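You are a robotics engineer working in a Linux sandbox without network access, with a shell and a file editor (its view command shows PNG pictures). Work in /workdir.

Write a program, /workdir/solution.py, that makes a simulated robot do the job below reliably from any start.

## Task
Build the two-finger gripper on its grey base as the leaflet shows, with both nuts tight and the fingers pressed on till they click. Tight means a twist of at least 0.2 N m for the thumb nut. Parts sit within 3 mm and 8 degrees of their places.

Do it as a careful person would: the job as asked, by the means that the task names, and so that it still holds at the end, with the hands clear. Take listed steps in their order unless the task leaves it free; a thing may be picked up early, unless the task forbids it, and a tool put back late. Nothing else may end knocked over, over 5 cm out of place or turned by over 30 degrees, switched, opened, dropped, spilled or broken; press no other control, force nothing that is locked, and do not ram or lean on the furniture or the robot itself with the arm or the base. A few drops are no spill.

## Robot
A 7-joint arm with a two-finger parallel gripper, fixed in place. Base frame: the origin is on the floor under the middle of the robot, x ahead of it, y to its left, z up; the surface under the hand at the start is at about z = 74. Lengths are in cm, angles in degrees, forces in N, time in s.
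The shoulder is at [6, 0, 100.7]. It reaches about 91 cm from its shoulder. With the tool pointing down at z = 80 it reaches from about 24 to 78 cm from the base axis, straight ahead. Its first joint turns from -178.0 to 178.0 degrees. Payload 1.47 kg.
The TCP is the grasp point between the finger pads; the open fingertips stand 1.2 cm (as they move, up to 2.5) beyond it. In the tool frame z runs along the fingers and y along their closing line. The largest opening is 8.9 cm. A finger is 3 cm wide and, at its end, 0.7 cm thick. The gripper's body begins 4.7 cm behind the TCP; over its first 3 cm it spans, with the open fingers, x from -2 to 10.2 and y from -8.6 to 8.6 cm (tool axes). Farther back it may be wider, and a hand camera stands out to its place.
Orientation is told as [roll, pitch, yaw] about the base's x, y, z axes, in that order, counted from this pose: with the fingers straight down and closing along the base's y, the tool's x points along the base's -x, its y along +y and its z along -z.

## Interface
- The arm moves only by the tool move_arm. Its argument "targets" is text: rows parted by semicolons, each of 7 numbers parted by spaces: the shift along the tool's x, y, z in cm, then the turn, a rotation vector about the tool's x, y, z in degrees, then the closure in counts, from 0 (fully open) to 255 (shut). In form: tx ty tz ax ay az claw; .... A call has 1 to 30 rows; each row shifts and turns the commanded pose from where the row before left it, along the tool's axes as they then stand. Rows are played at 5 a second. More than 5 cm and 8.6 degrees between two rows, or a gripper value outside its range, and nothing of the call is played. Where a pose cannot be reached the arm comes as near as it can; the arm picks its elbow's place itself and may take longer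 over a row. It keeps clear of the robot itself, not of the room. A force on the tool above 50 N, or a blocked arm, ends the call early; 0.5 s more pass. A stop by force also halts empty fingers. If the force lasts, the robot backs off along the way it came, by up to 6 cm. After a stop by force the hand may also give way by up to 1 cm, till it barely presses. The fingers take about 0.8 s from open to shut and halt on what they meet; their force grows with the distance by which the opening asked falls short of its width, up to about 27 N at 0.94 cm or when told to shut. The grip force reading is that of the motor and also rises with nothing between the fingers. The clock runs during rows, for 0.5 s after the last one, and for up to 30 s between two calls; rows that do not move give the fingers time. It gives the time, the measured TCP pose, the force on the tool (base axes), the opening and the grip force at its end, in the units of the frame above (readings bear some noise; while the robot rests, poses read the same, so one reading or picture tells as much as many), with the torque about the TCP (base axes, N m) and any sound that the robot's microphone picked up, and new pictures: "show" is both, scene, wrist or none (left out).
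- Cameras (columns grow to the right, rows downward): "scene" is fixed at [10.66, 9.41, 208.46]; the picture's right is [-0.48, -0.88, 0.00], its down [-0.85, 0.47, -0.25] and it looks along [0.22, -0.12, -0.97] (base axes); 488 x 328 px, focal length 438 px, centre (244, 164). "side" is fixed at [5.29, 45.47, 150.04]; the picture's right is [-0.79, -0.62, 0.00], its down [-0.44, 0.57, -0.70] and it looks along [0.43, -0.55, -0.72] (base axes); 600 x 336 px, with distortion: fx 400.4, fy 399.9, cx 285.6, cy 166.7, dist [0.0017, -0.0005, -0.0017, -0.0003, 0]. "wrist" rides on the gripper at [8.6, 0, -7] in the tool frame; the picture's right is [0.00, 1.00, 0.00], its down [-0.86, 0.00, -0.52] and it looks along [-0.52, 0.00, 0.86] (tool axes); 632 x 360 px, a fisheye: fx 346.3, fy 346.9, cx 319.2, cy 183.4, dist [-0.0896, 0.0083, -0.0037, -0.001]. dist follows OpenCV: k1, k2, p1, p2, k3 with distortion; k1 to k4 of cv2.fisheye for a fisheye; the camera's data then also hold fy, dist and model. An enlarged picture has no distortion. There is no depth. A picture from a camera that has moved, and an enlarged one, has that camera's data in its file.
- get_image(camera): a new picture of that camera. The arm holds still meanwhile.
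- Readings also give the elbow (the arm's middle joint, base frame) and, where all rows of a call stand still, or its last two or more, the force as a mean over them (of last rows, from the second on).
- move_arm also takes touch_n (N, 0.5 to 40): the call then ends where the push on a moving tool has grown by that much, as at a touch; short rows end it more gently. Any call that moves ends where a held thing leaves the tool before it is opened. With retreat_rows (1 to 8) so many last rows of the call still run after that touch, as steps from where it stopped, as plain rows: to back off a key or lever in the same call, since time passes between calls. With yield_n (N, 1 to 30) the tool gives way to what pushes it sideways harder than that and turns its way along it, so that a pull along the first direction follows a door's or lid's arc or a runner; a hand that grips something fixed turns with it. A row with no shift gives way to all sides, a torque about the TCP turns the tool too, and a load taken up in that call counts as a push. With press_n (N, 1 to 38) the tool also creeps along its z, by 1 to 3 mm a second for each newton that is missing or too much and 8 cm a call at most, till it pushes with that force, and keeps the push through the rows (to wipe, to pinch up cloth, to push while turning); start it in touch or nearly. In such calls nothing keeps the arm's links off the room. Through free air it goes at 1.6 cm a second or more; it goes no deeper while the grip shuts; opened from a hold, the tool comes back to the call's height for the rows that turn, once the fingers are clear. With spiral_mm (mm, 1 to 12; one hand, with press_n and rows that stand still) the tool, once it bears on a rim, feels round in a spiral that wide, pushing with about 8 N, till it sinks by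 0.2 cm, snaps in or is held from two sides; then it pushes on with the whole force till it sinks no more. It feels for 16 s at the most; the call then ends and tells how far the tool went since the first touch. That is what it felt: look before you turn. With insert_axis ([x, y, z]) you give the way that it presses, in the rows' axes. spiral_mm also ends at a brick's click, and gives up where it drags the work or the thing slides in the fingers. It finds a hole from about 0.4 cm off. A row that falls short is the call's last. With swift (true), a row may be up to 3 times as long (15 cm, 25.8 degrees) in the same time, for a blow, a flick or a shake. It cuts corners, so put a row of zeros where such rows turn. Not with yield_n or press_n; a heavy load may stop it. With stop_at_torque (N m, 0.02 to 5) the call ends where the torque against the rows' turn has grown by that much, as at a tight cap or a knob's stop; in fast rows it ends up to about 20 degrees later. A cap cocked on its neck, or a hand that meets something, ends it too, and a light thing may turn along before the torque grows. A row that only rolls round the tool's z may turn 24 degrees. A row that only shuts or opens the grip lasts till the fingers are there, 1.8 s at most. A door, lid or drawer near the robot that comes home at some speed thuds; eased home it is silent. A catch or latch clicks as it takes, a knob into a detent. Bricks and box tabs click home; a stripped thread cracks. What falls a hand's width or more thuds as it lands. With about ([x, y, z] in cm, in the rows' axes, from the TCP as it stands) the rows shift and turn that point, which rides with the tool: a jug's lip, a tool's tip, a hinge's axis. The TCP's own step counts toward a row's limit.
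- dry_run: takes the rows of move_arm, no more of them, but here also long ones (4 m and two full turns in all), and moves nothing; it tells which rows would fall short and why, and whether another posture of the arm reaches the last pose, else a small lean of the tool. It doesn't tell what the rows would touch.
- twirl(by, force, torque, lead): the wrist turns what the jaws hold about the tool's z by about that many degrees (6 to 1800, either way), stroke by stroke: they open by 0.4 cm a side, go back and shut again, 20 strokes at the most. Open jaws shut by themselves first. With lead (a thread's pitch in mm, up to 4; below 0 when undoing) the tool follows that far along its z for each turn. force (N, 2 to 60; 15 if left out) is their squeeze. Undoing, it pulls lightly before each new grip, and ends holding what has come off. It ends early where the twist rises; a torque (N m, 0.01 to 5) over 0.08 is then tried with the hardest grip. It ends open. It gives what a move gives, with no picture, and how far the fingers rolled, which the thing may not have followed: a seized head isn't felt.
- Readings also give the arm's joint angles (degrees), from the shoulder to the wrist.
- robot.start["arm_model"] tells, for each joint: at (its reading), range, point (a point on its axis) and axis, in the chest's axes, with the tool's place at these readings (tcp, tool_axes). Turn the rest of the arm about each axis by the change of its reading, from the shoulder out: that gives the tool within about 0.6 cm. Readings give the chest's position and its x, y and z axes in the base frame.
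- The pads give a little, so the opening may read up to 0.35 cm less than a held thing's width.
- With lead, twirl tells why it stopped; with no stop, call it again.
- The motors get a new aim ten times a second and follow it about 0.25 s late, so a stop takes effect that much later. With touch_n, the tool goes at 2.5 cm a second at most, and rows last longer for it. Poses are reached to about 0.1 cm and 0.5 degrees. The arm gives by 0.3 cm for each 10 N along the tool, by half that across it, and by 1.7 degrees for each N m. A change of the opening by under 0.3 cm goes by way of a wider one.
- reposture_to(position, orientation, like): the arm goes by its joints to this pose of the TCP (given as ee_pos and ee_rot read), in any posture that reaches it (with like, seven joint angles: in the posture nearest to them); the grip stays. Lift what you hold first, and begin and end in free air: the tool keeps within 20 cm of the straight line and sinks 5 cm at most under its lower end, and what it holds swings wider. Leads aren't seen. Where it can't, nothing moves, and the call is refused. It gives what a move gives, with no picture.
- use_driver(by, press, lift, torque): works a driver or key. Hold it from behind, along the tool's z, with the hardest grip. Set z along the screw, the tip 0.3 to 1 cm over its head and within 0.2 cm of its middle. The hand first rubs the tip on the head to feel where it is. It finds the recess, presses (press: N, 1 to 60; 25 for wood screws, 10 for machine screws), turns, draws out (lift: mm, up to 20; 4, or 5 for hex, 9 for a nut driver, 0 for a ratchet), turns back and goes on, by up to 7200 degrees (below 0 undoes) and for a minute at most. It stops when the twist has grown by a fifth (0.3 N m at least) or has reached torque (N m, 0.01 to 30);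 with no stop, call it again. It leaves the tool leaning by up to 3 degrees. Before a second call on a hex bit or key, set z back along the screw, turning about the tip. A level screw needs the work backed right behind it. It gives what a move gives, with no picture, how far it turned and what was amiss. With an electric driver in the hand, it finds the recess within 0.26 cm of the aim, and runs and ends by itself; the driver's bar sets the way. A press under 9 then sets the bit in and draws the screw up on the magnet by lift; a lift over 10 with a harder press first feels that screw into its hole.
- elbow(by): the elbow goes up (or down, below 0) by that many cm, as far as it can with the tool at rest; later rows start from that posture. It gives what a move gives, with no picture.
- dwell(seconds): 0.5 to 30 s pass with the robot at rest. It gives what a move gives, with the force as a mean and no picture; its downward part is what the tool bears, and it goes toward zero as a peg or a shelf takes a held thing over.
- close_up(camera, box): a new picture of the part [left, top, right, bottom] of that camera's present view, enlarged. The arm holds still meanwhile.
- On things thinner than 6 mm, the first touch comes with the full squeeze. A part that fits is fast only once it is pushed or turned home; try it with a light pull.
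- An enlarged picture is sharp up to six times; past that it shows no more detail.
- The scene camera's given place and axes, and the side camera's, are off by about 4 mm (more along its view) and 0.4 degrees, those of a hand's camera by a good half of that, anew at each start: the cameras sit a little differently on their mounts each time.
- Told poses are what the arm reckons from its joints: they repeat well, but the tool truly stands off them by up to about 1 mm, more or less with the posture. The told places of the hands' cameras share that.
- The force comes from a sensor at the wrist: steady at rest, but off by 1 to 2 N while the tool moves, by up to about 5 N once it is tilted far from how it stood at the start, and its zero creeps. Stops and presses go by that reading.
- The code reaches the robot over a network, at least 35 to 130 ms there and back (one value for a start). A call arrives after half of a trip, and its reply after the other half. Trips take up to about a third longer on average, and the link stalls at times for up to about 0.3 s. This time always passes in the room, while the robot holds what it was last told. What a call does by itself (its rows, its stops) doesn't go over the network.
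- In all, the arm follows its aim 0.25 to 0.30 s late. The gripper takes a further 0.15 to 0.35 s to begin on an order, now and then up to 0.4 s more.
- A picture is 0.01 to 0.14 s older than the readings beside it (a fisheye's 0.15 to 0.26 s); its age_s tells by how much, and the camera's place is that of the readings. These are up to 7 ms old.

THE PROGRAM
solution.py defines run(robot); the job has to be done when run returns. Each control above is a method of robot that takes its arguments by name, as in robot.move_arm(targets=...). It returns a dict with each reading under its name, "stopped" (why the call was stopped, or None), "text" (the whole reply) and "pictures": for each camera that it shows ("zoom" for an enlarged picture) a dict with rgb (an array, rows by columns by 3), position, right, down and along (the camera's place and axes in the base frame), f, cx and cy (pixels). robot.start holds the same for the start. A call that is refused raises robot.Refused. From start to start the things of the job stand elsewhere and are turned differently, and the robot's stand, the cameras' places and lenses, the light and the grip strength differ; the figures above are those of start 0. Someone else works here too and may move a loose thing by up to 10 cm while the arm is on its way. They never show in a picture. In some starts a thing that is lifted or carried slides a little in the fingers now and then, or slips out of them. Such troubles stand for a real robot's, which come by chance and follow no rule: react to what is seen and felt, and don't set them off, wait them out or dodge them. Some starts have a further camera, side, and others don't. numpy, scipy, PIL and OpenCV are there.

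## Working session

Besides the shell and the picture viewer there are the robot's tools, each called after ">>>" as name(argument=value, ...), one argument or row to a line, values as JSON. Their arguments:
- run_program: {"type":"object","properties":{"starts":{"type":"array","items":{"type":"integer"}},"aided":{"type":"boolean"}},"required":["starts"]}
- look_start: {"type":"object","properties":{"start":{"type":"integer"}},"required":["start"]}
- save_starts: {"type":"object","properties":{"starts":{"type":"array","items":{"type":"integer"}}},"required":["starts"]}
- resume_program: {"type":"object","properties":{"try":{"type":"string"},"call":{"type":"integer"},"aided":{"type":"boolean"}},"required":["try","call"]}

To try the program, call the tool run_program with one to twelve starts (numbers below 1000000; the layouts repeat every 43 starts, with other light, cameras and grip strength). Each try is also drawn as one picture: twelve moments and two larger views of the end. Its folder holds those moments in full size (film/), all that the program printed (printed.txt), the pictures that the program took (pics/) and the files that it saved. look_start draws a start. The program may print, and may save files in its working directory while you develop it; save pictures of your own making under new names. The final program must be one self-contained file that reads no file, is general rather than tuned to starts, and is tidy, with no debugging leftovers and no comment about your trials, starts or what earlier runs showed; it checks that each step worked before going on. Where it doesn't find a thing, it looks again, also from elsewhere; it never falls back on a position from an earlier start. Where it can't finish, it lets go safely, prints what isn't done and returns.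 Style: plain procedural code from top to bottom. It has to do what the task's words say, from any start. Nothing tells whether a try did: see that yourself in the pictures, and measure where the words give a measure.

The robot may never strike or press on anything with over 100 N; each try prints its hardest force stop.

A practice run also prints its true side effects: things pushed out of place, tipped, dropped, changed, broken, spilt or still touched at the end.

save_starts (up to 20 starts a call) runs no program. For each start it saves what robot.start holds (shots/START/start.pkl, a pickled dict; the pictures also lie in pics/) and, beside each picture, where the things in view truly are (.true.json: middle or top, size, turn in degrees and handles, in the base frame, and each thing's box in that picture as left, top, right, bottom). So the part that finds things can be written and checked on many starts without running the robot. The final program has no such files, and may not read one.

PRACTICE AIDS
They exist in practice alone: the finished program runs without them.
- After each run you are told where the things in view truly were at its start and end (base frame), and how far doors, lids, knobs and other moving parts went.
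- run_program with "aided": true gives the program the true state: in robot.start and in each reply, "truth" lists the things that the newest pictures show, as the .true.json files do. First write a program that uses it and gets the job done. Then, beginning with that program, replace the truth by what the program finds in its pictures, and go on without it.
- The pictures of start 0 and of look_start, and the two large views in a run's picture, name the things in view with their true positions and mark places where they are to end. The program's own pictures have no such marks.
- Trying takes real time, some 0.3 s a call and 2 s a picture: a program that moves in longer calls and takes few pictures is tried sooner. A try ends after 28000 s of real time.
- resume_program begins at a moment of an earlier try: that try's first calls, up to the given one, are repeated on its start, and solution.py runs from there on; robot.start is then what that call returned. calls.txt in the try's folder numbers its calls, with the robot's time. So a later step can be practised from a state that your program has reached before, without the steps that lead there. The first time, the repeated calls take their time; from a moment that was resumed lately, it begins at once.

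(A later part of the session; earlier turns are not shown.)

```bash
cd /workdir; cat src/00_head.py src/05_const.py src/10_geometry.py src/15_models.py src/20_arm.py
```

```text
"""Builds the two-finger gripper kit on its base, in the leaflet's order.

Every part is found by fitting a model of its edges to pictures from the wrist camera.
Lengths are in cm, angles in degrees, forces in N.
"""
import cv2
import numpy as np
from numpy.linalg import inv, norm
from scipy import ndimage
from scipy.optimize import least_squares
from scipy.spatial import ConvexHull
from scipy.spatial.transform import Rotation

DOWN = np.diag([-1.0, 1.0, -1.0])
SHOULDER = np.array([6.0, 0.0, 100.7])
HAND_LENGTH, WRIST_OFFSET, LONGEST_STRETCH = 24.7, 7.6, 64.2
OPEN = 8.88
TABLE_HEIGHT, STAND_HEIGHT, CELL = 74.0, 1.2, 0.25
STUD, POST = 5.6, -0.548

# Boxes (low corner, high corner) round one finger, from the middle of its pad's end, and round the hand's body.
FINGER = [((-1.5, 0, -2.1), (1.5, 0.7, 0)), ((-1.5, 0, -4.3), (1.5, 1.2, -2.1)),
          ((-1.7, 0, -5.2), (1.7, 1.7, -4.3)), ((-1.7, 0, -7.5), (1.7, 4.2, -5.2))]
BODY = [((-2.2, -5.5, -8), (2.2, 5.5, -4.7)), ((2.2, -3.5, -11), (10.4, 3.5, -4.7)),
        ((-5, -7, -20), (5, 7, -8)), ((-7, -7, -30), (7, 7, -20))]

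# Colours as log(red / green), log(blue / green).
TABLE, GREY, GOLD, RED, BLUE, BLACK = range(6)
CHROMA = [(TABLE, -0.36, -0.24), (GREY, 0.02, -0.04), (GOLD, 0.2, -0.8), (GOLD, 0.45, -1.1), (GOLD, 0.0, -0.9),
          (RED, 1.1, 0.0), (BLUE, -0.45, 0.7)]
COLOUR = dict(base=GREY, spacer=GREY, motor=GREY, case=GREY, roller=GREY, pinion=GOLD, slide=GREY, cover=BLUE,
              nut=GOLD, finger=GOLD, sleeve=RED)
# The turn about its upright after which a thing looks the same; 0 for round things.
PERIOD = dict(base=180, spacer=0, motor=90, case=180, roller=0, pinion=90, slide=360, cover=180,
              nut=0, finger=360, sleeve=180)

COUNT = dict(spacer=2, motor=1, case=1, roller=2, pinion=1, slide=2, cover=1, nut=2, finger=2, sleeve=2)

# Where each kind of part belongs on the base (its twin sits half a turn round), in the leaflet's order:
# x, y, z, the height at which it meets the first thing on its way down, and the part that carries it.
SEATS = dict(spacer=(-STUD, 0, 0.95, 8.0, None), motor=(0, 0, 0.95, 1.65, None), case=(0, 0, 4.65, 8.0, None),
             roller=(-STUD, 0, 5.15, 8.0, None), pinion=(0, 0, 5.15, 6.45, "motor"),
             slide=(-1.257, 1.68, 5.15, 8.0, "pinion"), cover=(0, 0, 6.45, 8.35, None), nut=(-STUD, 0, 6.85, 8.0, None),
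             finger=(-1.257 + POST, 0.958, 7.0, 8.35, "slide"), sleeve=(-1.257 + POST, -0.007, 11.17, 13.2, "finger"))

# Grips on an upright part: x, y, the fingertips' height, the hand's turns, the width gripped, how much wider
# the fingers open for it, the most that the hand may lean sideways, and whether the part can be built in from it.
ANY, ACROSS, ALONG = range(0, 360, 15), (0, 180), (90, 270)
GRIPS = dict(
    spacer=[(0, 0, 2.0, ANY, 1.6, 1.3, 0, True)],
    motor=[(0, 0, 1.6, ACROSS + ALONG, 4.22, 1.3, 0, True)],
    case=[(x, 0, 0.35, ACROSS, 5.66, 1.3, 6, True) for x in (0, -1.5, 1.5)]
    + [(0, y, 0.75, ACROSS, 0.34, 1.3, 22, False) for y in (-2.66, 2.66)],
    roller=[(0, 0, 0.2, ANY, 1.86, 1.3, 0, True)],
    pinion=[(0, 0, 1.28, ANY, 1.7, 1.3, 0, True)],
    slide=[(POST - 0.6, 0.25, 1.9, ACROSS, 0.81, 1.3, 0, True), (0, 0.25, 0.2, ALONG, 7.35, 1.3, 0, False)]
    + [(x, 0.03, 0.2, ACROSS, 1.41, 1.3, 0, False) for x in (-1.5, 1.5)],
    cover=[(x, 0, -0.25, ACROSS, 5.71, 1.3, 0, True) for x in (0, -1.2, 1.2)]
    + [(x, 0, -0.8, ACROSS, 5.71, 1.3, 3, False) for x in (0, -1.2, 1.2)]
    + [(0, y, -0.7, ACROSS, 0.385, 0.38, 16, False) for y in (-2.66, 2.66)],
    nut=[(0, 0, 1.0, ANY, 2.55, 1.3, 0, True)],
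    finger=[(0, -0.965, 1.85, ACROSS, 1.61, 1.3, 0, True), (0, -0.6, 1.85, ALONG, 0.8, 1.3, 0, True)],
    sleeve=[(0, 0, 0.8, ACROSS, 2.3, 1.3, 0, True), (0, 0, 0.8, ALONG, 1.5, 1.3, 0, True)])

# The sides on which a fallen part may come to lie, and the grips on it then: x, y, z, the hand's turns, the width.
LEFT, RIGHT, FRONT, BACK, TOP = (-1, 0, 0), (1, 0, 0), (0, -1, 0), (0, 1, 0), (0, 0, 1)
SIDES = dict(spacer=[RIGHT], motor=[RIGHT], case=[], roller=[RIGHT], pinion=[RIGHT, TOP], slide=[FRONT, BACK],
             cover=[], nut=[RIGHT, TOP], finger=[LEFT, RIGHT, FRONT, BACK], sleeve=[RIGHT, BACK, TOP])
FALLEN_GRIPS = dict(spacer=[(0, 0, 2.3, ANY, 1.6)], motor=[(0, 0, 2.0, ACROSS + ALONG, 4.22)],
                    roller=[(0, 0, 0.6, ANY, 1.86)], pinion=[(0, 0, 0.8, ANY, 2.75)],
                    slide=[(0, 0.25, 0.7, ALONG, 7.35)], nut=[(0, 0, 1.9, ANY, 2.55)],
                    finger=[(0, -0.965, 4.3, ACROSS, 1.61), (0, -0.965, 4.3, ALONG, 0.8)],
                    sleeve=[(0, 0, 1.5, ACROSS, 2.3), (0, 0, 1.5, ALONG, 1.5)])
PITCHES, ROLLS = (0, 7, 14, 22, 30, 38), (0, -3, 3, -6, 6, -10, 10, -16, 16, -22, 22)
LEAST_PITCH, MOST_PITCH = -30, 65
THREAD_LENGTH, TIGHT = 0.8, 0.2

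state = {}
random = np.random.default_rng(0)


class Trouble(Exception):
    """A step has failed."""


# ---------------------------------------------------------------- poses

def pose(position=(0, 0, 0), rotation=None):
    T = np.eye(4)
    T[:3, 3] = position
    if rotation is not None:
        T[:3, :3] = rotation
    return T


def turn(x=0.0, y=0.0, z=0.0):
    return Rotation.from_rotvec([x, y, z], degrees=True).as_matrix()


def flat(x, y, z, yaw=0.0):
    return pose((x, y, z), turn(z=yaw))


def raised(T, by):
    return pose((0, 0, by)) @ T


def apply(T, points):
    return np.asarray(points, float) @ T[:3, :3].T + T[:3, 3]


def wrap(angle, period=360.0):
    return (angle + period / 2) % period - period / 2


def yaw_of(T):
    return np.degrees(np.arctan2(T[1, 0] - T[0, 1], T[0, 0] + T[1, 1]))


def tilt_of(T):
    return np.degrees(np.arccos(np.clip(T[2, 2], -1, 1)))


def rotvec(R):
    return Rotation.from_matrix(R[:3, :3]).as_rotvec(degrees=True)


def nudge(T, step, pivot):
    """T shifted by step[:3] and turned by step[3:] (degrees) about the point pivot."""
    R = turn(*step[3:])
    return pose(pivot + step[:3] - R @ pivot, R) @ T


def grid(xs, ys):
    return np.array([(x, y) for x in xs for y in ys], float)


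# ---------------------------------------------------------------- meshes

def box_corners(box):
    return np.array([(box[i][0], box[j][1], box[k][2]) for i, j, k in np.ndindex(2, 2, 2)])


def circle(r, x=0.0, y=0.0, n=28):
    a = np.arange(n) * 2 * np.pi / n
    r = r / np.cos(np.pi / n)
    return np.c_[x + r * np.cos(a), y + r * np.sin(a)]


def oblong(w, h, cut=0.0, x=0.0, y=0.0):
    quarter = [(w / 2, h / 2 - cut), (w / 2 - cut, h / 2)] if cut else [(w / 2, h / 2)]
    half = quarter + [(-a, b) for a, b in quarter[::-1]]
    return np.array(half + [(-a, -b) for a, b in half]) + (x, y)


def mirrored(right, x=0.0):
    return np.array(list(right) + [(-a, b) for a, b in right[::-1]]) + (x, 0)


def inset(outline, by):
    along = np.roll(outline, -1, 0) - outline
    after = along[:, ::-1] * (-1, 1) / norm(along, axis=1)[:, None]
    before = np.roll(after, 1, 0)
    return outline + by * (after + before) / (1 + (after * before).sum(1))[:, None]


def prism(outline, z0, z1, bevel=0.0, holes=(), hole_bevel=0.0):
    """Faces (each a list of loops) of an upright prism whose upper edges are bevelled."""
    faces, bottom, top = [], [], []
    for loop, cut in [(outline, bevel)] + [(h[::-1], hole_bevel) for h in holes]:
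        levels = [(z0, 0), (z1 - cut, 0), (z1, cut)] if cut else [(z0, 0), (z1, 0)]
        rings = [np.c_[inset(loop, by), np.full(len(loop), z)] for z, by in levels]
        for a, b in zip(rings, rings[1:]):
            faces += [[np.array([a[i - 1], a[i], b[i], b[i - 1]])] for i in range(len(loop))]
        bottom.append(rings[0][::-1])
        top.append(rings[-1])
    return faces + [bottom, top]


def mesh(spacing, *solids):
    """Face data for hiding, a box round each solid, and edge points with their two faces' normals."""
    normals, corners, starts, ends, owner, boxes, edges = [], [], [], [], [], [], {}
    for number, solid in enumerate(solids):
        first = len(starts)
        for loops in solid:
            n = np.cross(loops[0], np.roll(loops[0], -1, 0)).sum(0)
            n = n / norm(n)
            for loop in loops:
                for a, b in zip(loop, np.roll(loop, -1, 0)):
                    starts.append(a)
                    ends.append(b)
                    owner.append(len(normals))
                    edges.setdefault((number, *sorted([tuple(a), tuple(b)])), []).append(n)
            normals.append(n)
            corners.append(loops[0][0])
        boxes.append((np.min(starts[first:], 0), np.max(starts[first:], 0)))
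    samples = []
    for (_, a, b), (n1, n2) in edges.items():
        a, b = np.array(a), np.array(b)
        length = norm(b - a)
        count = max(1, int(length / spacing))
        for t in (np.arange(count) + 0.5) / count:
            samples.append([*(a + t * (b - a)), *((b - a) / length), *n1, *n2, length / count / spacing])
    s = np.array(samples)
    low, high = np.min(starts, 0), np.max(starts, 0)
    return dict(normals=np.array(normals), corners=np.array(corners), starts=np.array(starts),
                ends=np.array(ends), owner=np.array(owner), boxes=boxes, low=low, high=high,
                middle=(low + high) / 2, radius=norm(high - low) / 2, templates={},
                points=s[:, :3], along=s[:, 3:6], n1=s[:, 6:9], n2=s[:, 9:12], share=s[:, 12])


def hidden(points, eye, shape, T):
    """Which of the points the shape at pose T hides from the eye."""
    inverse = inv(T)
    eye = apply(inverse, eye)
    rays = apply(inverse, points) - eye
    with np.errstate(divide="ignore", invalid="ignore"):
        t = np.sort([(shape["low"] - eye) / rays, (shape["high"] - eye) / rays], 0)
    near = np.flatnonzero((t[0].max(1) < t[1].min(1)) & (t[0].max(1) < 1) & (t[1].min(1) > 0))
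    result = np.zeros(len(points), bool)
    height = ((shape["corners"] - eye) * shape["normals"]).sum(1)
    front = height < 0
    if not len(near) or not front.any():
        return result
    rays = rays[near]
    axes = np.linalg.svd((shape["middle"] - eye)[None])[2]
    use = front[shape["owner"]]
    p, a, b = [((v @ axes[1:].T) / (v @ axes[0])[:, None]).astype(np.float32)
               for v in (rays, shape["starts"][use] - eye, shape["ends"][use] - eye)]
    slope = (b[:, 0] - a[:, 0]) / (b[:, 1] - a[:, 1] + 1e-12)
    cross = ((a[:, 1] > p[:, 1:]) != (b[:, 1] > p[:, 1:])) & (p[:, :1] < a[:, 0] + (p[:, 1:] - a[:, 1]) * slope)
    first = np.flatnonzero(np.diff(shape["owner"][use], prepend=-1))
    inside = np.logical_xor.reduceat(cross, first, axis=1)
    behind = rays @ shape["normals"][front].T < height[front] - 0.01
    result[near] = (inside & behind).any(1)
    return result


# ---------------------------------------------------------------- the kit

def make_shapes():
    """The things' shapes, each standing on its own origin."""
    sides, quarters = (-1, 1), grid((-1, 1), (-1, 1))
    stud_holes = [circle(0.425, STUD * s) for s in sides]
    tooth = np.array([0.946 - 0.154j, 1.156 - 0.149j, 1.403 - 0.053j])
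    gear = (np.exp(1j * np.pi / 6 * np.arange(12))[:, None] * np.r_[tooth, tooth[::-1].conj()]).ravel()
    rack = [((k + 0.5) * np.pi / 5 + x, y) for k in range(6)
            for x, y in ((-0.222, -0.232), (-0.06, -0.68), (0.06, -0.68), (0.222, -0.232))]
    return dict(
        base=mesh(0.2, prism(oblong(15.58, 8.38, 0.79), 0, 0.95, 0, [circle(0.46, *q * (6.42, 3.0)) for q in quarters]),
                  prism(oblong(5.2, 5.2, 0.39), 0.95, 1.65, 0, [oblong(4.3, 4.3, 0.2)]),
                  *[prism(circle(0.397, STUD * s, 0, 20), 0.95, 8.0, 0.065) for s in sides]),
        spacer=mesh(0.1, prism(circle(0.8), 0, 3.7, 0.05, [circle(0.43)], 0.1)),
        motor=mesh(0.1, prism(oblong(4.22, 4.22, 0.4), 0, 0.64), prism(oblong(4.21, 4.21, 0.54), 0.64, 2.75),
                   prism(oblong(4.22, 4.22, 0.4), 2.75, 3.55, 0.06),
                   *[prism(circle(0.234, *q * 1.555, 16), 3.55, 3.552, 0, [circle(0.136, *q * 1.555, 12)])
                     for q in quarters],
                   prism(circle(0.6), 3.55, 4.0), prism(oblong(0.8, 0.8), 4.0, 5.49, 0.1)),
        case=mesh(0.2, prism(oblong(14.04, 4.98), 0, 0.5, 0, [circle(0.785)] + stud_holes),
                  *[prism(oblong(14.04, 0.34, 0, 0, 2.66 * s), 0, 1.79) for s in sides]),
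        roller=mesh(0.1, prism(circle(0.93), 0, 1.19, 0.05, [circle(0.43)], 0.1)),
        pinion=mesh(0.1, prism(np.c_[gear.real, gear.imag], 0, 1.14),
                    prism(circle(0.85), 1.14, 2.29, 0.1, [oblong(0.846, 0.846)])),
        slide=mesh(0.1, prism(mirrored(rack + [(rack[-1][0], 0.73)]), 0, 1.11),
                   prism(mirrored([(0.795, -0.175), (0.795, 0.73)], POST), 1.11, 1.78),
                   prism(mirrored([(0.404, -0.156), (0.6, 0.655)], POST), 1.78, 3.2, 0.105)),
        cover=mesh(0.2, prism(oblong(14.0, 5.71, 0.2), 0, 0.4, 0,
                              [circle(0.886)] + stud_holes + [oblong(6.6, 1.08, 0, 0, 1.93 * s) for s in sides])),
        nut=mesh(0.1, prism(circle(0.88), 0, 1.2), prism(circle(1.26), 1.2, 2.4, 0, [circle(0.43)], 0.065)),
        finger=mesh(0.1, prism(mirrored([(0.4, -1.77), (0.955, 0.05), (0.955, 1.716)]), 0, 1.61, 0,
                               [mirrored([(0.412, 0.542), (0.641, 1.403)])]),
                    prism(mirrored([(0.4, -1.77), (0.4, -0.16)]), 1.61, 6.2, 0.12)),
        sleeve=mesh(0.1, prism(oblong(1.5, 2.3, 0.15), 0, 2.39, 0.15), prism(oblong(0.86, 1.67), -0.002, 0)))


SHAPES = make_shapes()


def settled(kind, side):
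    """The pose in which a part comes to rest at height 0 after falling on that side."""
    boxes = np.array(SHAPES[kind]["boxes"])
    centre = np.average(boxes.mean(1), 0, np.prod(boxes[:, 1] - boxes[:, 0], 1))
    faces = ConvexHull(SHAPES[kind]["starts"]).equations
    for _ in range(5):
        face = faces[np.argmin(faces[:, :3] @ side / (faces @ np.r_[centre, 1]))]
        side = face[:3]
    return pose((0, 0, -face[3]), Rotation.align_vectors([(0, 0, -1)], [side])[0].as_matrix())


# ---------------------------------------------------------------- moving the arm

def note(reply):
    rotation = Rotation.from_euler("xyz", reply["ee_rot"], degrees=True).as_matrix() @ DOWN
    state.update(tool=pose(reply["ee_pos"], rotation), joints=reply["joint angles"], width=reply["width"],
                 twist=reply["ft_torque"][2], heard=state.get("heard", "") + str(reply.get("heard", "")))
    return reply


def facing(yaw, pitch=0.0, roll=0.0):
    """The tool's axes: pitch leans the fingers to the camera's side, roll to the side of its y."""
    return turn(z=yaw) @ DOWN @ turn(y=pitch) @ turn(x=-roll)


def bearing(point):
    return np.degrees(np.arctan2(point[1] - SHOULDER[1], point[0] - SHOULDER[0]))


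def wrist_place(T):
    return T[:3, 3] - HAND_LENGTH * T[:3, 2]


def wrist_roll(T):
    """About what the last joint reads at the tool pose T, with the elbow up."""
    return wrap(bearing(wrist_place(T)) + 180 - yaw_of(T[:3, :3] @ DOWN))


def stretch(T):
    """The distance from shoulder to wrist that the tool pose T calls for."""
    v = wrist_place(T) - SHOULDER
    along = v @ T[:3, 2]
    return np.hypot(along, norm(v - along * T[:3, 2]) - WRIST_OFFSET)


def fingertips(width):
    """How far beyond the TCP the fingers end at this opening."""
    return np.sqrt(5.5 ** 2 - (width / 2 - 0.9) ** 2) - 2.96


def hand_boxes(width):
    """The hand's boxes in the tool frame, each as its eight corners."""
    tip = np.array([0, width / 2, fingertips(width)])
    boxes = [(np.array(box) + tip) * (1, side, 1) for box in FINGER for side in (-1, 1)] + BODY
    return np.array([box_corners(box) for box in boxes])


def play(rows, **options):
    for first in range(0, len(rows), 30):
        text = "; ".join(" ".join(f"{v:.4f}" for v in row) + f" {state['claw']}" for row in rows[first:first + 30])
        reply = note(state["robot"].move_arm(targets=text, **options))
        if reply["stopped"]:
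            break
    return reply


def go(goal, step=3.0, **options):
    """In a straight line to the tool pose goal. Returns the last reply."""
    start = state["aim"]
    shift, by = goal[:3, 3] - start[:3, 3], rotvec(inv(start) @ goal)
    count = int(max(1, np.ceil(norm(shift) / step), np.ceil(norm(by) / 6)))
    rows = [[*(shift / count @ start[:3, :3] @ turn(*by * i / count)), *by / count] for i in range(count)]
    reply = play(rows + [[0] * 6] * 2, **options)
    state["aim"] = pose(state["tool"][:3, 3], goal[:3, :3]) if reply["stopped"] else goal
    return reply


def travel(goal):
    """By the joints to a tool pose in free air, elbow up. Tells whether the tool got there."""
    q = state["joints"]
    like = [bearing(wrist_place(goal)), q[1], 0, q[3], 0, q[5], wrist_roll(goal)]
    angles = Rotation.from_matrix(goal[:3, :3] @ DOWN).as_euler("xyz", degrees=True)
    try:
        note(state["robot"].reposture_to(position=goal[:3, 3].tolist(), orientation=angles.tolist(),
                                         like=[float(v) for v in like]))
    except state["robot"].Refused:
        return False
    arrived = norm(state["tool"][:3, 3] - goal[:3, 3]) < 1
    state["aim"] = goal if arrived else state["tool"]
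    return arrived


def claw_for(width):
    return int(np.clip(round((OPEN - width) / 0.035), 0, 255))


def set_opening(width):
    state["claw"] = claw_for(width)
    play([[0] * 6] * 2)
```

```bash
cd /workdir; cat src/30_vision.py src/35_search.py src/40_finding.py
```

```text
# ---------------------------------------------------------------- seeing

def told_camera(picture):
    axes = np.c_[picture["right"], picture["down"], picture["along"]]
    return pose(picture["position"], Rotation.from_matrix(axes).as_matrix())


def project(view, points):
    p = apply(inv(view["camera"]), points)
    return view["f"] * p[..., :2] / np.maximum(p[..., 2:], 0.5) + view["centre"]


def pixel_values(image, pixels):
    """The image's values at the pixels, those of its border for pixels outside."""
    column = np.clip(pixels[..., 0] + 0.5, 0, image.shape[-1] - 1).astype(int)
    return image[np.clip(pixels[..., 1] + 0.5, 0, image.shape[-2] - 1).astype(int), column]


def colour_classes(rgb):
    smooth = np.log(cv2.GaussianBlur(rgb.astype(np.float32), (0, 0), 1.2) + 5)
    red, blue = smooth[..., 0] - smooth[..., 1], smooth[..., 2] - smooth[..., 1]
    nearest = np.argmin([(red - a) ** 2 + (blue - b) ** 2 for _, a, b in CHROMA], 0)
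    classes = np.array([c[0] for c in CHROMA], np.uint8)[nearest]
    classes[smooth.max(2) < np.median(smooth[..., 1]) - 1.3] = BLACK
    return classes


def make_view(picture, tool, width):
    """A pinhole picture with its camera, gradients, colour classes and the part that the hand leaves clear."""
    image = cv2.GaussianBlur(np.sqrt(picture["rgb"].astype(np.float32) + 12), (0, 0), 1.0)
    gx, gy = cv2.Sobel(image, -1, 1, 0) / 8, cv2.Sobel(image, -1, 0, 1) / 8
    noise = max(float(np.median(np.sqrt((gx ** 2 + gy ** 2).sum(2) / 2))), 0.012)
    view = dict(told=told_camera(picture), camera=told_camera(picture) @ state["correction"], f=picture["f"],
                centre=np.array([picture["cx"], picture["cy"]]) - 0.5, colour=colour_classes(picture["rgb"]),
                gx=np.int16(16 * gx / noise), gy=np.int16(16 * gy / noise))
    blocked = np.pad(np.zeros(np.array(image.shape[:2]) - 2, np.uint8), 1, constant_values=1)
    for corners in hand_boxes(width)[:-len(BODY)]:
        cv2.fillConvexPoly(blocked, cv2.convexHull(project(view, apply(tool, corners)).astype(np.int32)), 1)
    view["clear"] = cv2.dilate(blocked, np.ones((7, 7))) == 0
    return view


def shoot(point, radius):
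    """An enlarged view from the wrist camera of what lies within the radius of the point."""
    lens = state["lens"]
    ray = apply(inv(state["tool"] @ state["mount"]), point)
    angle = np.arctan2(norm(ray[:2]), ray[2])
    pixel = ray[:2] / (norm(ray[:2]) + 1e-9) * lens["f"] * angle * (1 + lens["dist"][0] * angle ** 2)
    size = np.array(lens["rgb"].shape[1::-1])
    half = int(np.clip(lens["f"] * np.arctan(radius / norm(ray)), 60, size.min() / 2))
    x, y = np.clip(pixel + (lens["cx"], lens["cy"]), half, size - half).astype(int).tolist()
    reply = state["robot"].close_up(camera="wrist", box=[x - half, y - half, x + half, y + half])
    return make_view(reply["pictures"]["zoom"], state["tool"], state["width"])


def visible_edges(shape, eye):
    """Indices of the shape's edge points that show from the eye (given in the shape's frame)."""
    to_eye = eye - shape["points"]
    face1, face2 = (to_eye * shape["n1"]).sum(1) > 0, (to_eye * shape["n2"]).sum(1) > 0
    crease = (shape["n1"] * shape["n2"]).sum(1) < 0.88
    keep = np.flatnonzero((face1 != face2) | (face1 & crease))
    return keep[~hidden(shape["points"][keep], eye, shape, np.eye(4))]


def edge_points(view, shape, T, others=()):
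    """Of the shape's edges in view: pixels, normals, weights, and how a nudge moves them along the normals."""
    eye = view["camera"][:3, 3]
    keep = visible_edges(shape, apply(inv(T), eye))
    keep = keep[pixel_values(view["clear"], project(view, apply(T, shape["points"][keep])))]
    for kind, at in others:
        keep = keep[~hidden(apply(T, shape["points"][keep]), eye, SHAPES[kind], at)]
    points = apply(T, shape["points"][keep])
    pixels = project(view, points)
    by_shift = np.stack([project(view, points + d) - pixels for d in np.eye(3) * 1e-3], 2) * 1e3
    along = np.einsum("nij,nj->ni", by_shift, shape["along"][keep] @ T[:3, :3].T)
    length = norm(along, axis=1) + 1e-9
    normals = along[:, ::-1] * (1, -1) / length[:, None]
    slopes = np.einsum("ni,nij->nj", normals, by_shift)
    slopes = np.c_[slopes, np.radians(np.cross(points - apply(T, shape["middle"]), slopes))]
    return pixels, normals, shape["share"][keep] * length * norm(points - eye, axis=1) / view["f"], slopes


def edge_profiles(view, pixels, normals, reach):
    """Along each normal, pixel by pixel: the exact offsets of the picture's edges and their strengths (0 to 1)."""
    offsets = np.arange(-reach - 1, reach + 2.0)
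    along = normals[:, ::-1] * (1, -1)
    gx = gy = 0
    for side in (-1.5, 0, 1.5):
        at = ((pixels + side * along)[:, None] + offsets[:, None] * normals[:, None]).astype(np.float32)
        gx = gx + cv2.remap(view["gx"], at, None, cv2.INTER_LINEAR) / 48
        gy = gy + cv2.remap(view["gy"], at, None, cv2.INTER_LINEAR) / 48
    nx, ny = normals[:, 0, None, None], normals[:, 1, None, None]
    across, lengthwise = norm(gx * nx + gy * ny, axis=2), norm(gx * ny - gy * nx, axis=2)
    left, mid, right = across[:, :-2], across[:, 1:-1], across[:, 2:]
    peak = (mid > left) & (mid >= right) & (mid > 1.7 * lengthwise[:, 1:-1])
    where = offsets[1:-1] + peak * 0.5 * (right - left) / np.maximum(2 * mid - left - right, 1e-6)
    return where, peak * mid ** 4 / (mid ** 4 + 3.5 ** 4)


def nearest_edges(where, strength, expected, sigma):
    votes = strength * np.exp(-0.5 * ((where - expected[:, None]) / sigma) ** 2)
    rows, best = np.arange(len(where)), votes.argmax(1)
    return where[rows, best], votes[rows, best]


def best_step(slopes, weights, strength, moved, width):
    """The step that brings most edge points onto edges, by sampling ever more narrowly."""
    reach = strength.shape[1] // 2
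    distance = np.minimum(ndimage.distance_transform_edt(strength < 0.5, sampling=(99, 1)), 99)
    distance[:, [0, -1]] = 99
    rows, steps = np.arange(len(slopes)), np.zeros((1, 6))
    for narrow in (1, 0.5, 0.3, 0.18, 0.1, 0.06):
        steps = np.r_[steps, steps[random.integers(len(steps), size=700)] + random.normal(0, width * narrow, (700, 6))]
        votes = np.exp(-0.5 * (distance / max(1.2, 0.1 * reach * narrow)) ** 2)
        columns = np.clip(steps @ slopes.T + reach + 0.5, 0, 2 * reach).astype(int)
        scores = votes[rows, columns] @ weights / weights.sum() - 0.004 * ((moved + steps) ** 2).sum(1)
        steps = steps[np.argsort(-scores)[:int(5 + 30 * narrow)]]
    return steps[0]


def fit(kind, T, views, spread, others=(), axes=np.eye(3)):
    """The pose, within about the spread (three shifts, three turns) of T, at which the views show the thing.

    Also returns the share of its edges that the views bear out there.
    """
    shape, basis, moved = SHAPES[kind], np.kron(np.eye(2), axes) * spread, np.zeros(6)
    for width in (1.0, 0.3, 0, 0):
        seen = [(view, *edge_points(view, shape, T, others)) for view in views]
        seen = [s for s in seen if len(s[1]) > 5]
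        if not seen:
            return T, 0.0
        weights, slopes = np.concatenate([s[3] for s in seen]), np.concatenate([s[4] for s in seen]) @ basis
        reach = int(np.clip(3 * width * np.percentile(norm(slopes, axis=1), 80), 6, 90))
        where, strength = np.concatenate([edge_profiles(*s[:3], reach) for s in seen], 1)
        step = best_step(slopes, weights, strength, moved, width) if width else np.zeros(6)
        for sigma in (2.0, 1.5, 1.2):
            offsets, votes = nearest_edges(where, strength, slopes @ step, sigma)
            pull = slopes.T * (votes * weights * 150 / max(weights.sum(), 40))
            step = np.linalg.solve(pull @ slopes + np.eye(6), pull @ offsets - moved)
        T, moved = nudge(T, basis @ step, apply(T, shape["middle"])), moved + step
    return T, votes @ weights / weights.sum()


def edge_distances(view, colour):
    """For eight directions: how many pixels away the nearest such edge is that borders on the colour."""
    if colour not in view:
        gx, gy = np.float32(view["gx"]), np.float32(view["gy"])
        xx, yy, xy = (gx * gx).sum(2), (gy * gy).sum(2), (gx * gy).sum(2)
        angle, size = 0.5 * np.arctan2(2 * xy, xx - yy), np.sqrt(xx + yy)
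        edges = cv2.Canny(np.int16(size * np.cos(angle)), np.int16(size * np.sin(angle)), 50, 80, L2gradient=True)
        edges = (edges > 0) & (cv2.dilate(np.uint8(view["colour"] == colour), np.ones((7, 7))) > 0)
        view[colour] = np.vstack([
            cv2.distanceTransform(np.uint8(~edges | (abs(wrap(angle - k * np.pi / 8, np.pi)) > 0.4)), cv2.DIST_L2, 3)
            for k in range(8)]).clip(0, 255).astype(np.uint8)
    return view[colour]


def templates(shape, directions):
    """For each direction to the eye: 60 of the edge points that show, and the edges' directions there."""
    keys, index = np.unique(np.round(3 * directions).astype(int) @ (1, 7, 49), return_inverse=True)
    for number, key in enumerate(keys):
        if key not in shape["templates"]:
            direction = np.round(3 * directions[np.argmax(index == number)])
            direction /= norm(direction)
            keep = visible_edges(shape, shape["middle"] + (25 + shape["radius"]) * direction)
            total = np.cumsum(shape["share"][keep] * norm(np.cross(shape["along"][keep], direction), axis=1))
            keep = keep[np.searchsorted(total, (np.arange(60) + 0.5) / 60 * total[-1])]
            shape["templates"][key] = np.float32([shape["points"][keep] - shape["middle"], shape["along"][keep]])
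    return np.array([shape["templates"][key] for key in keys]), index


def template_scores(kind, rotation, middles, view, tolerance):
    """For the thing at each of the middles: the sum of its edge points' matches, and their number."""
    to_camera = inv(view["camera"])
    ahead = np.float32(apply(to_camera, middles))
    table, index = templates(SHAPES[kind], -ahead / norm(ahead, axis=1)[:, None] @ to_camera[:3, :3] @ rotation)
    table = table @ np.float32(to_camera[:3, :3] @ rotation).T
    points, along = table[index, 0] + ahead[:, None], table[index, 1]
    rays = points[..., :2] / points[..., 2:]
    along = along[..., :2] - rays * along[..., 2:]
    height, width = view["clear"].shape
    pixels = np.clip(rays * view["f"] + np.float32(view["centre"] + 0.5), 0, (width - 1, height - 1)).astype(int)
    band = np.round(np.arctan2(-along[..., 0], along[..., 1]) * 8 / np.pi).astype(int) % 8
    clear = view["clear"][pixels[..., 1], pixels[..., 0]]
    miss = edge_distances(view, COLOUR[kind])[band * height + pixels[..., 1], pixels[..., 0]]
    miss = miss * points[..., 2] / (view["f"] * tolerance)
    return (clear / (1 + miss ** 2)).sum(1), clear.sum(1)


def plausible(kind, middles, view):
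    """Whether the view has each place in sight, and whether it shows the thing's colour there, amid the table's."""
    pixels = project(view, middles)
    scale = view["f"] / norm(view["camera"][:3, 3] - middles.mean(0))
    near, round_about = int(1.6 * scale) + 1, int(2 * (SHAPES[kind]["radius"] + 1.5) * scale)
    coloured = cv2.blur(np.float32(view["colour"] == COLOUR[kind]), (near, near)) > 0.08
    amid_table = cv2.blur(np.float32(view["colour"] == TABLE), (round_about, round_about)) > 0.25
    return pixel_values(view["clear"], pixels), pixel_values(coloured & amid_table, pixels)


def colour_share(kind, T, views):
    """How well the views' colours suit the thing: its own along its upper edges, the table's round it."""
    shape, inside, outside = SHAPES[kind], [], []
    for view in views:
        eye = view["camera"][:3, 3]
        keep = visible_edges(shape, apply(inv(T), eye))
        keep = keep[np.maximum(shape["n1"][keep] @ T[2, :3], shape["n2"][keep] @ T[2, :3]) > 0.45]
        pixels = project(view, apply(T, shape["points"][keep]))
        coloured = cv2.dilate(np.uint8(view["colour"] == COLOUR[kind]), np.ones((7, 7)))
        inside += list(pixel_values(coloured, pixels)[pixel_values(view["clear"], pixels)])
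        pixels, angles = project(view, apply(T, shape["starts"])), np.arange(40) * np.pi / 20
        ways = np.c_[np.cos(angles), np.sin(angles)]
        pixels = pixels[(ways @ pixels.T).argmax(1)] + ways * (3 + 0.3 * view["f"] / norm(eye - T[:3, 3]))
        outside += list((pixel_values(view["colour"], pixels) == TABLE)[pixel_values(view["clear"], pixels)])
    return np.mean(inside) * min(1, 0.4 + np.mean(outside)) if inside and outside else 0.0


def search(kind, views, rest, centre, extent, count):
    """The likeliest poses of a thing that rests as given within the extent of the centre: (score, pose), best first."""
    shape = SHAPES[kind]
    tolerance = 0.12 + 0.03 * shape["radius"]
    steps = np.arange(-extent, extent, 1.5 * tolerance)
    places = grid(steps, steps)
    places = places[norm(places, axis=1) < extent] + centre[:2]
    middles = np.c_[places, np.full(len(places), apply(rest, shape["middle"])[2])]
    in_sight, likely = np.swapaxes([plausible(kind, middles, view) for view in views], 0, 1)
    keep = (in_sight & likely).sum(0) > 0.5 * in_sight.sum(0)
    middles, in_sight = middles[keep], in_sight[:, keep]
    arm = norm(((shape["starts"] - shape["middle"]) @ rest[:3, :3].T)[:, :2], axis=1).max()
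    period = PERIOD[kind] if tilt_of(rest) % 180 < 1 else 360
    yaws = np.linspace(0, period, int(np.radians(period) * arm / (2 * tolerance)) + 1, endpoint=False)
    hits, counts = np.zeros((2, len(middles), len(yaws)))
    for view, use in zip(views, in_sight):
        for j, yaw in enumerate(yaws if use.any() else ()):
            hit, number = template_scores(kind, turn(z=yaw) @ rest[:3, :3], middles[use], view, tolerance)
            hits[use, j] += hit
            counts[use, j] += number
    scores, found = hits / np.maximum(counts + 4, 44), []
    while len(found) < count and scores.size and scores.max() > 0.3:
        i, j = np.unravel_index(scores.argmax(), scores.shape)
        T = pose(middles[i], turn(z=yaws[j]) @ rest[:3, :3]) @ pose(-shape["middle"])
        showing = [view for view, use in zip(views, in_sight) if use[i]]
        T, share = fit(kind, T, showing, [0.4, 0.4, 0.1, 0, 0, bool(period) * 60 * tolerance / arm])
        if kind == "cover" and share > 0.3:
            aslant, better = fit(kind, T, showing, [0.3, 0.3, 0.4, 8, 3, 1], axes=T[:3, :3])
            T, share = (aslant, better) if better > share + 0.06 and tilt_of(aslant) > 2.5 else (T, share)
        found.append((share * colour_share(kind, T, showing), T))
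        near = norm(middles - middles[i], axis=1) < 0.35 * shape["radius"] + 0.5
        scores[np.ix_(near, abs(wrap(yaws - yaws[j], period or 360)) < 20)] = 0
    return sorted(found, key=lambda item: -item[0])


# ---------------------------------------------------------------- finding the things

def looking_at(point, distance, rotation):
    """The tool pose with these axes at which the wrist camera looks at the point from that far."""
    return pose(point - rotation @ apply(state["mount"], (0, 0, distance)), rotation)


def look_down(point, distance, radius=40.0, aside=0.0):
    """A view of a point on the table from high up, or None where the arm doesn't get there."""
    pitch = np.clip(0.8 * (norm((point - SHOULDER)[:2]) - 30), 0, 45)
    goal = looking_at(point, distance, facing(bearing(point) + 180 + aside, pitch))
    if stretch(goal) > LONGEST_STRETCH or not travel(goal):
        return None
    play([[0] * 6])
    return shoot(point, radius)


def look_round(point, distance, radius):
    views = [look_down(point, distance, radius, aside) for aside in (-55, 0, 55)]
    return [view for view in views if view]


def find_base():
    for reach, angle in grid((52, 65, 38), (20, 50, -15, 85, -50)):
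        point = apply(flat(*SHOULDER[:2], TABLE_HEIGHT, angle), (reach, 0, 0))
        view = look_down(point, 46)
        found = search("base", [view], flat(0, 0, TABLE_HEIGHT), point, 36, 4) if view else []
        if found and found[0][0] > 0.55:
            T = found[0][1]
            return T if T[:2, 1] @ T[:2, 3] > 0 else T @ flat(0, 0, 0, 180)
    raise Trouble("the grey base is nowhere to be seen")


def calibrate():
    """Views the base from several sides, for its exact place and the camera's exact seat on the hand."""
    base, marks, sightings = state["base"], SHAPES["base"]["points"][::20], []
    middle = apply(base, (0, 0, 2.5))
    for aside, pitch, distance in ((0, 30, 24), (-55, 0, 23), (-120, 5, 23), (-90, 25, 24),
                                   (0, 0, 22), (90, 25, 24), (120, 5, 23), (55, 0, 23)):
        goal = looking_at(middle, distance, facing(bearing(middle) + 180 + aside, pitch))
        if stretch(goal) < LONGEST_STRETCH and travel(goal):
            play([[0] * 6])
            view = shoot(middle, 11)
            T, share = fit("base", base, [view], [0.3, 0.3, 0.3, 0.4, 0.4, 1])
            if share > 0.5:
                sightings.append((view, project(view, apply(T, marks))))
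    if len(sightings) < 3:
        raise Trouble("the base doesn't show well enough to measure it")

    def poses(p):
        return pose(p[:3], turn(*p[3:6])), base @ flat(*p[6:])

    def errors(p):
        correction, T = poses(p)
        misses = [project(dict(view, camera=view["told"] @ correction), apply(T, marks)) - pixels
                  for view, pixels in sightings]
        return np.r_[np.ravel(misses) / np.sqrt(len(marks)), p[:6] / 0.4]

    state["correction"], state["base"] = poses(least_squares(errors, np.zeros(10), x_scale=0.1).x)


def table_level():
    return state["base"][2, 3]


def middle_of(kind, T):
    return apply(T, SHAPES[kind]["middle"])


def covers(kind, T, points, margin):
    """Which of the points lie over or under the thing."""
    corners = np.float32(apply(T, SHAPES[kind]["starts"])[:, :2])
    centre, size, angle = cv2.minAreaRect(corners)
    return (abs((points[..., :2] - centre) @ turn(z=angle)[:2, :2]) < np.array(size) / 2 + margin).all(-1)


def table_rests(kind):
    """The ways in which the part can rest on the table, upright first."""
    if kind not in state["rests"]:
        rests = [np.eye(4)] + [settled(kind, side) for side in SIDES[kind]]
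        state["rests"][kind] = [raised(rest, table_level()) for rest in rests]
    return state["rests"][kind]


def likely_rests(kind, fallen):
    stand = [flat(0, 0, table_level() + STAND_HEIGHT)] if kind == "cover" else []
    return table_rests(kind)[:None if fallen else 1] + stand


def count_loose(kind):
    return sum(thing[0] == kind for thing in state["loose"])


def count_built(kind):
    return sum(key[0] == kind for key in state["built"])


def count_lost(kind):
    return COUNT[kind] - count_loose(kind) - count_built(kind)


def identify(views, kinds, centre, extent, least_score=0.4, fallen=False):
    """Adds to the loose things the lost parts of these kinds that the views show, the surest first."""
    found = [(score - 0.05 * (tilt_of(rest) > 1), kind, T) for kind in kinds for rest in likely_rests(kind, fallen)
             for score, T in search(kind, views, rest, centre, extent, 3 + 3 * COUNT[kind])]
    for score, kind, T in sorted(found, key=lambda item: -item[0]):
        taken = [("base", state["base"])] + state["loose"]
        if score > least_score and count_lost(kind) and not any(covers(*t, middle_of(kind, T), 0.3) for t in taken):
            state["loose"].append((kind, T))


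def ground_cells():
    """The ground map's cells: rows run away from the robot, columns along the studs."""
    u, v = np.meshgrid(np.arange(-60, 60, CELL), np.arange(-40, 40, CELL))
    return apply(state["base"], np.stack([u, v, 0 * u], 2))


def map_ground(views):
    """Heights of all that isn't a part: small things count as low, large ones as rising like the leaflet."""
    cells = ground_cells()
    bare = np.zeros(cells.shape[:2], bool)
    for view in views:
        bare |= pixel_values((view["colour"] == TABLE) & view["clear"], project(view, cells))
    front = np.argmax(bare.mean(1) > 0.1) + 8
    bare[:front] = True
    large = cv2.morphologyEx(np.uint8(~bare), cv2.MORPH_OPEN, np.ones((int(12 / CELL),) * 2))
    for kind, T in [("base", state["base"])] + state["loose"]:
        bare |= covers(kind, T, cells, 0.6 if kind != "cover" else 0) & (large == 0)
    rows = np.arange(len(bare))[:, None]
    depth = CELL * (rows - np.maximum.accumulate(np.where(large, 0, rows), 0))
    state.update(ground=np.float32(np.where(bare, 0, 1.2 + 1.75 * depth)), table=bare & (rows > front))


def overview(aside=0.0):
    """Views of the whole work area."""
    spots = [(-30, -13), (-30, 5), (-10, 5), (-10, -13), (10, -13), (10, 5), (30, 5), (30, -13)]
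    views = [look_down(apply(state["base"], (u, v, 0)), 36, aside=aside) for u, v in spots]
    return [view for view in views if view]


def survey():
    views = []
    for aside in (0, 40):
        lost = [kind for kind in COUNT if count_lost(kind)]
        if lost:
            views += overview(aside)
            identify(views, lost, state["base"][:3, 3], 55)
    map_ground(views)
    state["last place"] = state["base"][:3, 3]
```

```bash
cd /workdir; cat src/50_planning.py src/60_handling.py
```

```text
# ---------------------------------------------------------------- planning

def assembly():
    """The base and the parts on it, as (kind, pose)."""
    return [("base", state["base"])] + [(kind, state["base"] @ T) for (kind, _), T in state["built"].items()]


def to_cells(points):
    return (apply(inv(state["base"]), points)[..., :2] + (60, 40)) / CELL


def height_map():
    """Heights over the table of everything but the part that is being fetched."""
    boxes = [apply(T, box_corners(box)) for kind, T in assembly() + state["loose"] for box in SHAPES[kind]["boxes"]]
    heights = np.zeros_like(state["ground"])
    for corners in sorted(boxes, key=lambda c: c[:, 2].max()):
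        hull = cv2.convexHull(np.int32(np.round(to_cells(corners))))
        cv2.fillConvexPoly(heights, hull, float(corners[:, 2].max() - table_level()))
    return np.maximum(heights, state["ground"])


def danger_maps():
    """Pairs of a cost and the heights under which the hand incurs it, for ever wider margins."""
    heights, maps = height_map(), []
    for margin, cost in ((0.0, 200), (0.3, 100), (0.6, 20), (1.0, 6), (2.0, 2)):
        disc = cv2.getStructuringElement(cv2.MORPH_ELLIPSE, (2 * round(margin / CELL) + 1,) * 2)
        wide = cv2.dilate(heights, disc)
        maps.append((cost, table_level() + wide + margin * (wide > 0)))
    return maps


def hand_points(width):
    lines = [np.linspace(c[0], c[-1], 4 if norm(c[-1] - c[0]) < 5 else 7).T for c in hand_boxes(width)]
    return np.vstack([np.stack(np.meshgrid(*line), 3).reshape(-1, 3) for line in lines])


def danger(maps, T, points):
    points = apply(T, points)
    cells = to_cells(points)
    hits = [(cost, np.count_nonzero(points[:, 2] < pixel_values(heights, cells))) for cost, heights in maps]
    return sum(cost * (1 + 0.02 * number) for cost, number in hits if number)


def strain(T):
    """A cost for tool poses near the limits of the arm; infinite beyond them."""
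    if not 16 < stretch(T) < LONGEST_STRETCH or abs(wrist_roll(T)) > 160:
        return np.inf
    return (wrist_roll(T) / 70) ** 2 + max(0, abs(wrist_roll(T)) - 125) + max(0, abs(stretch(T) - 41) - 21)


def above(T, by):
    """The tool pose raised, and drawn towards the shoulder if the arm is too short for that."""
    T = raised(T, by)
    while stretch(T) > LONGEST_STRETCH:
        T = pose(np.r_[SHOULDER[:2] - T[:2, 3], 0] * 0.002) @ T
    return T


def backed_off(T, by):
    """The tool pose raised within the plane of its pads."""
    way = np.array([0, 0, 1.0]) - T[2, 1] * T[:3, 1]
    return above(pose(by * way / way[2]) @ T, 0)


def lowest(T):
    """The height of the lowest point of the fingers and of what they hold, at the tool pose T."""
    points = hand_boxes(1.8).reshape(-1, 3)
    if state["held"]:
        kind, held = state["held"]
        points = np.r_[points, apply(held, SHAPES[kind]["starts"])]
    return apply(T, points)[:, 2].min()


def aloft(T):
    """The tool pose raised until the hand and its load clear all the parts."""
    top = max(apply(at, SHAPES[kind]["starts"])[:, 2].max() for kind, at in assembly() + state["loose"])
    return above(T, max(0.0, top + 2.0 - lowest(T)))


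def seat_pose(kind, number):
    return flat(0, 0, 0, 180 * number) @ flat(*SEATS[kind][:3])


def best_seat(kind, held):
    """For a part held so: a cost, the free seat's number and the part's turn on it that suit the arm best."""
    options = []
    for number in range(COUNT[kind]):
        for yaw in range(0, 360, PERIOD[kind] or 180) if (kind, number) not in state["built"] else ():
            seat = seat_pose(kind, number) @ flat(0, 0, 0, yaw)
            T = seat @ inv(held)
            crosswise, outward = abs(T[1, 0]), T[0, 0] * np.sign(seat[0, 3])
            options.append((strain(state["base"] @ raised(T, 3)) + 8 * crosswise - outward, number, yaw))
    return min(options)


def in_hand(kind, T, tool, centre, across):
    """The part's pose in the tool frame once the fingers have squared and centred it."""
    held = inv(tool) @ T
    if not PERIOD[kind]:
        closing = held[1, :3]
        held = held @ flat(0, 0, 0, np.degrees(np.arctan2(closing[1], closing[0])) - 90)
        across = (0, 1, 0)
    skew = np.degrees(np.cross(held[:3, :3] @ across, (0, 1, 0)))
    held = nudge(held, np.r_[0, 0, 0, skew], apply(held, centre))
    held[1, 3] -= apply(held, centre)[1]
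    return held


def grasp_pose(point, rotation, width):
    """The tool pose at which the fingers reach down to the point's height on either side of it."""
    anchor = (-0.9 * np.clip(rotation[2, 0] / 0.25, -1, 1), 0, fingertips(width))
    T = pose(point - rotation @ anchor, rotation)
    ends = [apply(T, box)[:, 2].min() for box in hand_boxes(width)[:2]]
    return raised(T, max(point[2] - max(ends), table_level() + 0.1 - min(ends)))


def best_rest(kind, held):
    """The most upright way to set down a part that is held so: a cost, its pose in the hand, its rest, the pitch."""
    options = []
    for rest in table_rests(kind):
        for yaw in range(0, 360, PERIOD[kind] or 90):
            twin = held @ flat(0, 0, 0, yaw)
            up = twin[:3, :3] @ rest[2, :3]
            pitch = np.degrees(np.arctan2(up[0], -up[2]))
            possible = np.clip(pitch, LEAST_PITCH, MOST_PITCH)
            options.append((tilt_of(rest) + 4 * abs(pitch - possible) + 200 * abs(up[1]), twin, rest, possible))
    return min(options, key=lambda option: option[0])


def upright_grasps(kind, T):
    for x, y, z, yaws, width, spare, most_roll, final in GRIPS[kind]:
        point, rolls = apply(T, (x, y, z)), [roll for roll in ROLLS if abs(roll) <= most_roll]
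        for yaw, (pitch, roll) in [(yaw, lean) for yaw in yaws for lean in grid(PITCHES, rolls)]:
            tool = grasp_pose(point, T[:3, :3] @ facing(yaw, pitch, roll), width)
            grasp = dict(tool=tool, width=width, opening=min(OPEN, width + spare), centre=(x, y, z),
                         across=turn(z=yaw)[:, 1], final=final and not pitch and not roll)
            shallow = max(apply(tool, box)[:, 2].min() for box in hand_boxes(width)[:2]) - point[2]
            cost = 0.3 * pitch + abs(roll) + abs(x) * (kind in ("case", "cover")) + 60 * max(0, shallow - 0.4)
            if grasp["final"]:
                yield cost + best_seat(kind, in_hand(kind, T, tool, (x, y, z), grasp["across"]))[0], grasp
            else:
                yield cost + 50 + 5 * (not final), grasp


def fallen_grasps(kind, T):
    for x, y, z, yaws, width in FALLEN_GRIPS[kind]:
        point = apply(T, (x, y, z)) - (0, 0, 0.9)
        for yaw, pitch in grid(yaws, (LEAST_PITCH, -22, 0, 14, 30)):
            across = turn(z=yaw)[:, 1]
            way = T[:3, :3] @ across
            if abs(way[2]) < (0.35 if kind == "finger" else 0.14):
                tool = grasp_pose(point, facing(np.degrees(np.arctan2(way[1], way[0])) - 90, pitch), width)
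                grasp = dict(tool=tool, width=width, opening=min(OPEN, width + 1.3), centre=(x, y, z),
                             across=across, final=False)
                yield 0.7 * best_rest(kind, in_hand(kind, T, tool, (x, y, z), across))[0] + 0.05 * abs(pitch), grasp


def plan_grasp(kind, T):
    """The best way to take the part; "final" tells whether it can be built in from that grip."""
    grasps = upright_grasps(kind, T) if tilt_of(T) < 45 else fallen_grasps(kind, T)
    options = [(cost + strain(raised(grasp["tool"], 2)), grasp) for cost, grasp in grasps]
    maps, least, best = danger_maps(), np.inf, None
    for cost, grasp in sorted(options, key=lambda option: option[0]):
        if cost < least:
            cost += danger(maps, grasp["tool"], hand_points(grasp["opening"]))
        if cost < least:
            least, best = cost, grasp
    if not best:
        raise Trouble(f"the {kind} is out of reach")
    return best


def free_spots(near, room_needed):
    """Bare places on the table with their costs: roomy, within easy reach and close to the point near."""
    room = cv2.distanceTransform(np.uint8((height_map() == 0) & state["table"]), cv2.DIST_L2, 5)[::8, ::8] * CELL
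    cells = ground_cells()[::8, ::8]
    reach = norm((cells - SHOULDER)[..., :2], axis=2)
    cost = (norm((cells - near)[..., :2], axis=2) + 15 * np.maximum(0, room_needed - room)
            + 5 * np.maximum(0, abs(reach - 52) - 12)).ravel()
    return [(cost[i], cells.reshape(-1, 3)[i]) for i in np.argsort(cost)[:25]]


def plan_put_down():
    """The tool pose at which to set the held part down, and the pose in which it then rests."""
    kind = state["held"][0]
    _, held, rest, pitch = best_rest(*state["held"])
    roll = np.degrees(np.arcsin(held[1, :3] @ rest[2, :3]))
    sideways, middle = tilt_of(rest) > 1 or pitch > 45, middle_of(kind, held)
    maps, points, options = danger_maps(), hand_points(state["width"] + 1), []
    for cost, spot in free_spots(apply(state["tool"], middle), 12 if sideways else SHAPES[kind]["radius"] + 4.5):
        for aside in (-100, -75, 75, 100) if sideways else (-90, -45, 0, 45, 90):
            rotation = facing(bearing(spot) + 180 + aside, pitch, roll)
            tool = pose(spot - rotation @ middle, rotation)
            tool = raised(tool, table_level() - lowest(tool))
            options.append((cost + strain(tool) + danger(maps, tool, points), tool))
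    tool = min(options, key=lambda option: option[0])[1]
    R = (tool @ held)[:3, :3] @ rest[:3, :3].T
    T = pose(rotation=turn(z=yaw_of(R))) @ rest
    return tool, pose(np.r_[(apply(tool, middle) - middle_of(kind, T))[:2], 0]) @ T
# ---------------------------------------------------------------- handling the parts

def rise():
    go(aloft(state["aim"]), step=2.0)


def fly(goal):
    """Up, and over all the parts to above the tool pose goal."""
    if lowest(state["aim"]) < lowest(aloft(state["aim"])) - 0.3:
        rise()
    check_hold()
    stops = [aloft(goal)]
    if goal[:3, 2] @ state["aim"][:3, 2] < 0.7:
        stops = [above(aloft(state["aim"]), 6), above(aloft(goal), 6)] + stops
    for stop in stops:
        arrived = travel(stop)
        check_hold()
        if not arrived:
            raise Trouble("the arm doesn't get there")


def check_hold():
    if state["held"] and state["width"] < 0.5 * state["grip width"]:
        kind = state["held"][0]
        state.update({"last place": middle_of(kind, held_pose()), "held": None})
        raise Trouble(f"the {kind} has slipped out of the fingers")


def held_pose():
    return state["tool"] @ state["held"][1]


def view_of(kind, T, margin=2.0):
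    return shoot(middle_of(kind, T), max(margin + 4.5, SHAPES[kind]["radius"] + margin))


def look_closely(kind, T):
    """The part's exact pose, seen from where the hand is."""
    middle = middle_of(kind, T)
    view = shoot(middle, SHAPES[kind]["radius"] + 2.5)
    rest = min(likely_rests(kind, True), key=lambda rest: norm(rest[2, :3] - T[2, :3]) + abs(rest[2, 3] - T[2, 3]))
    if norm(rest[2, :3] - T[2, :3]) < 0.04 and abs(rest[2, 3] - T[2, 3]) < 0.6:
        score, T = (search(kind, [view], rest, middle, 1.5, 4) + [(0, T)])[0]
    else:
        T, score = fit(kind, T, [view], [0.15, 0.15, 0.1, 2, 2, 2], assembly())
    if score < 0.42:
        raise Trouble(f"the {kind} is no longer where it was")
    return T


def reach_for(kind, T, grasp):
    """Lowers the open fingers round the part and makes sure that it is still between them."""
    tool, top = grasp["tool"], apply(T, SHAPES[kind]["starts"])[:, 2].max()
    if state["claw"] != claw_for(grasp["opening"]):
        set_opening(grasp["opening"])
    if (go(backed_off(tool, max(1.0, top + 1.0 - lowest(tool))), step=1.0, touch_n=6)["stopped"]
            or go(tool, step=0.3, touch_n=5)["stopped"]):
        raise Trouble(f"the fingers meet something on the way to the {kind}")
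    if fit(kind, T, [view_of(kind, T)], [0.15, 0.15, 0.1, 0.5, 0.5, 1.5], assembly())[1] < 0.3:
        raise Trouble(f"the {kind} is no longer where it was")
    if top < table_level() + 0.7 and go(raised(tool, -0.7), step=0.07, touch_n=2)["stopped"]:
        level = state["tool"][2, 3] + fingertips(grasp["width"]) - fingertips(state["width"]) + 0.02
        go(raised(tool, level - tool[2, 3]), step=0.1)


def take(kind, T):
    """Picks the part up. Tells whether it is held so that it can be built in."""
    grasp = plan_grasp(kind, T)
    for _ in range(2):
        planned = grasp["tool"]
        fly(planned)
        set_opening(grasp["opening"])
        T = look_closely(kind, T)
        grasp = plan_grasp(kind, T)
        if norm(rotvec(inv(planned) @ grasp["tool"])) < 25:
            break
    else:
        fly(grasp["tool"])
    reach_for(kind, T, grasp)
    if kind == "cover":
        set_opening(grasp["width"] - 0.2)
    set_opening(0)
    if not -0.5 < state["width"] - grasp["width"] < 0.3 or state["width"] < 0.03:
        set_opening(grasp["opening"])
        raise Trouble(f"the fingers don't close properly on the {kind}")
    held = in_hand(kind, T, state["tool"], grasp["centre"], grasp["across"])
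    state.update({"held": (kind, held), "grip width": state["width"]})
    return grasp["final"]


def let_go():
    set_opening(state["width"] + (1.0 if state["width"] > 0.5 else 0.4))
    state["held"] = None


def put_down():
    """Sets the held part down on a free spot of the table, as upright as the grip allows."""
    kind = state["held"][0]
    tool, T = plan_put_down()
    fly(tool)
    if not go(raised(tool, 1.5), step=1.0, touch_n=5)["stopped"]:
        go(raised(tool, -0.4), step=0.15, touch_n=3)
    check_hold()
    let_go()
    state["loose"].append((kind, T))
    rise()
```

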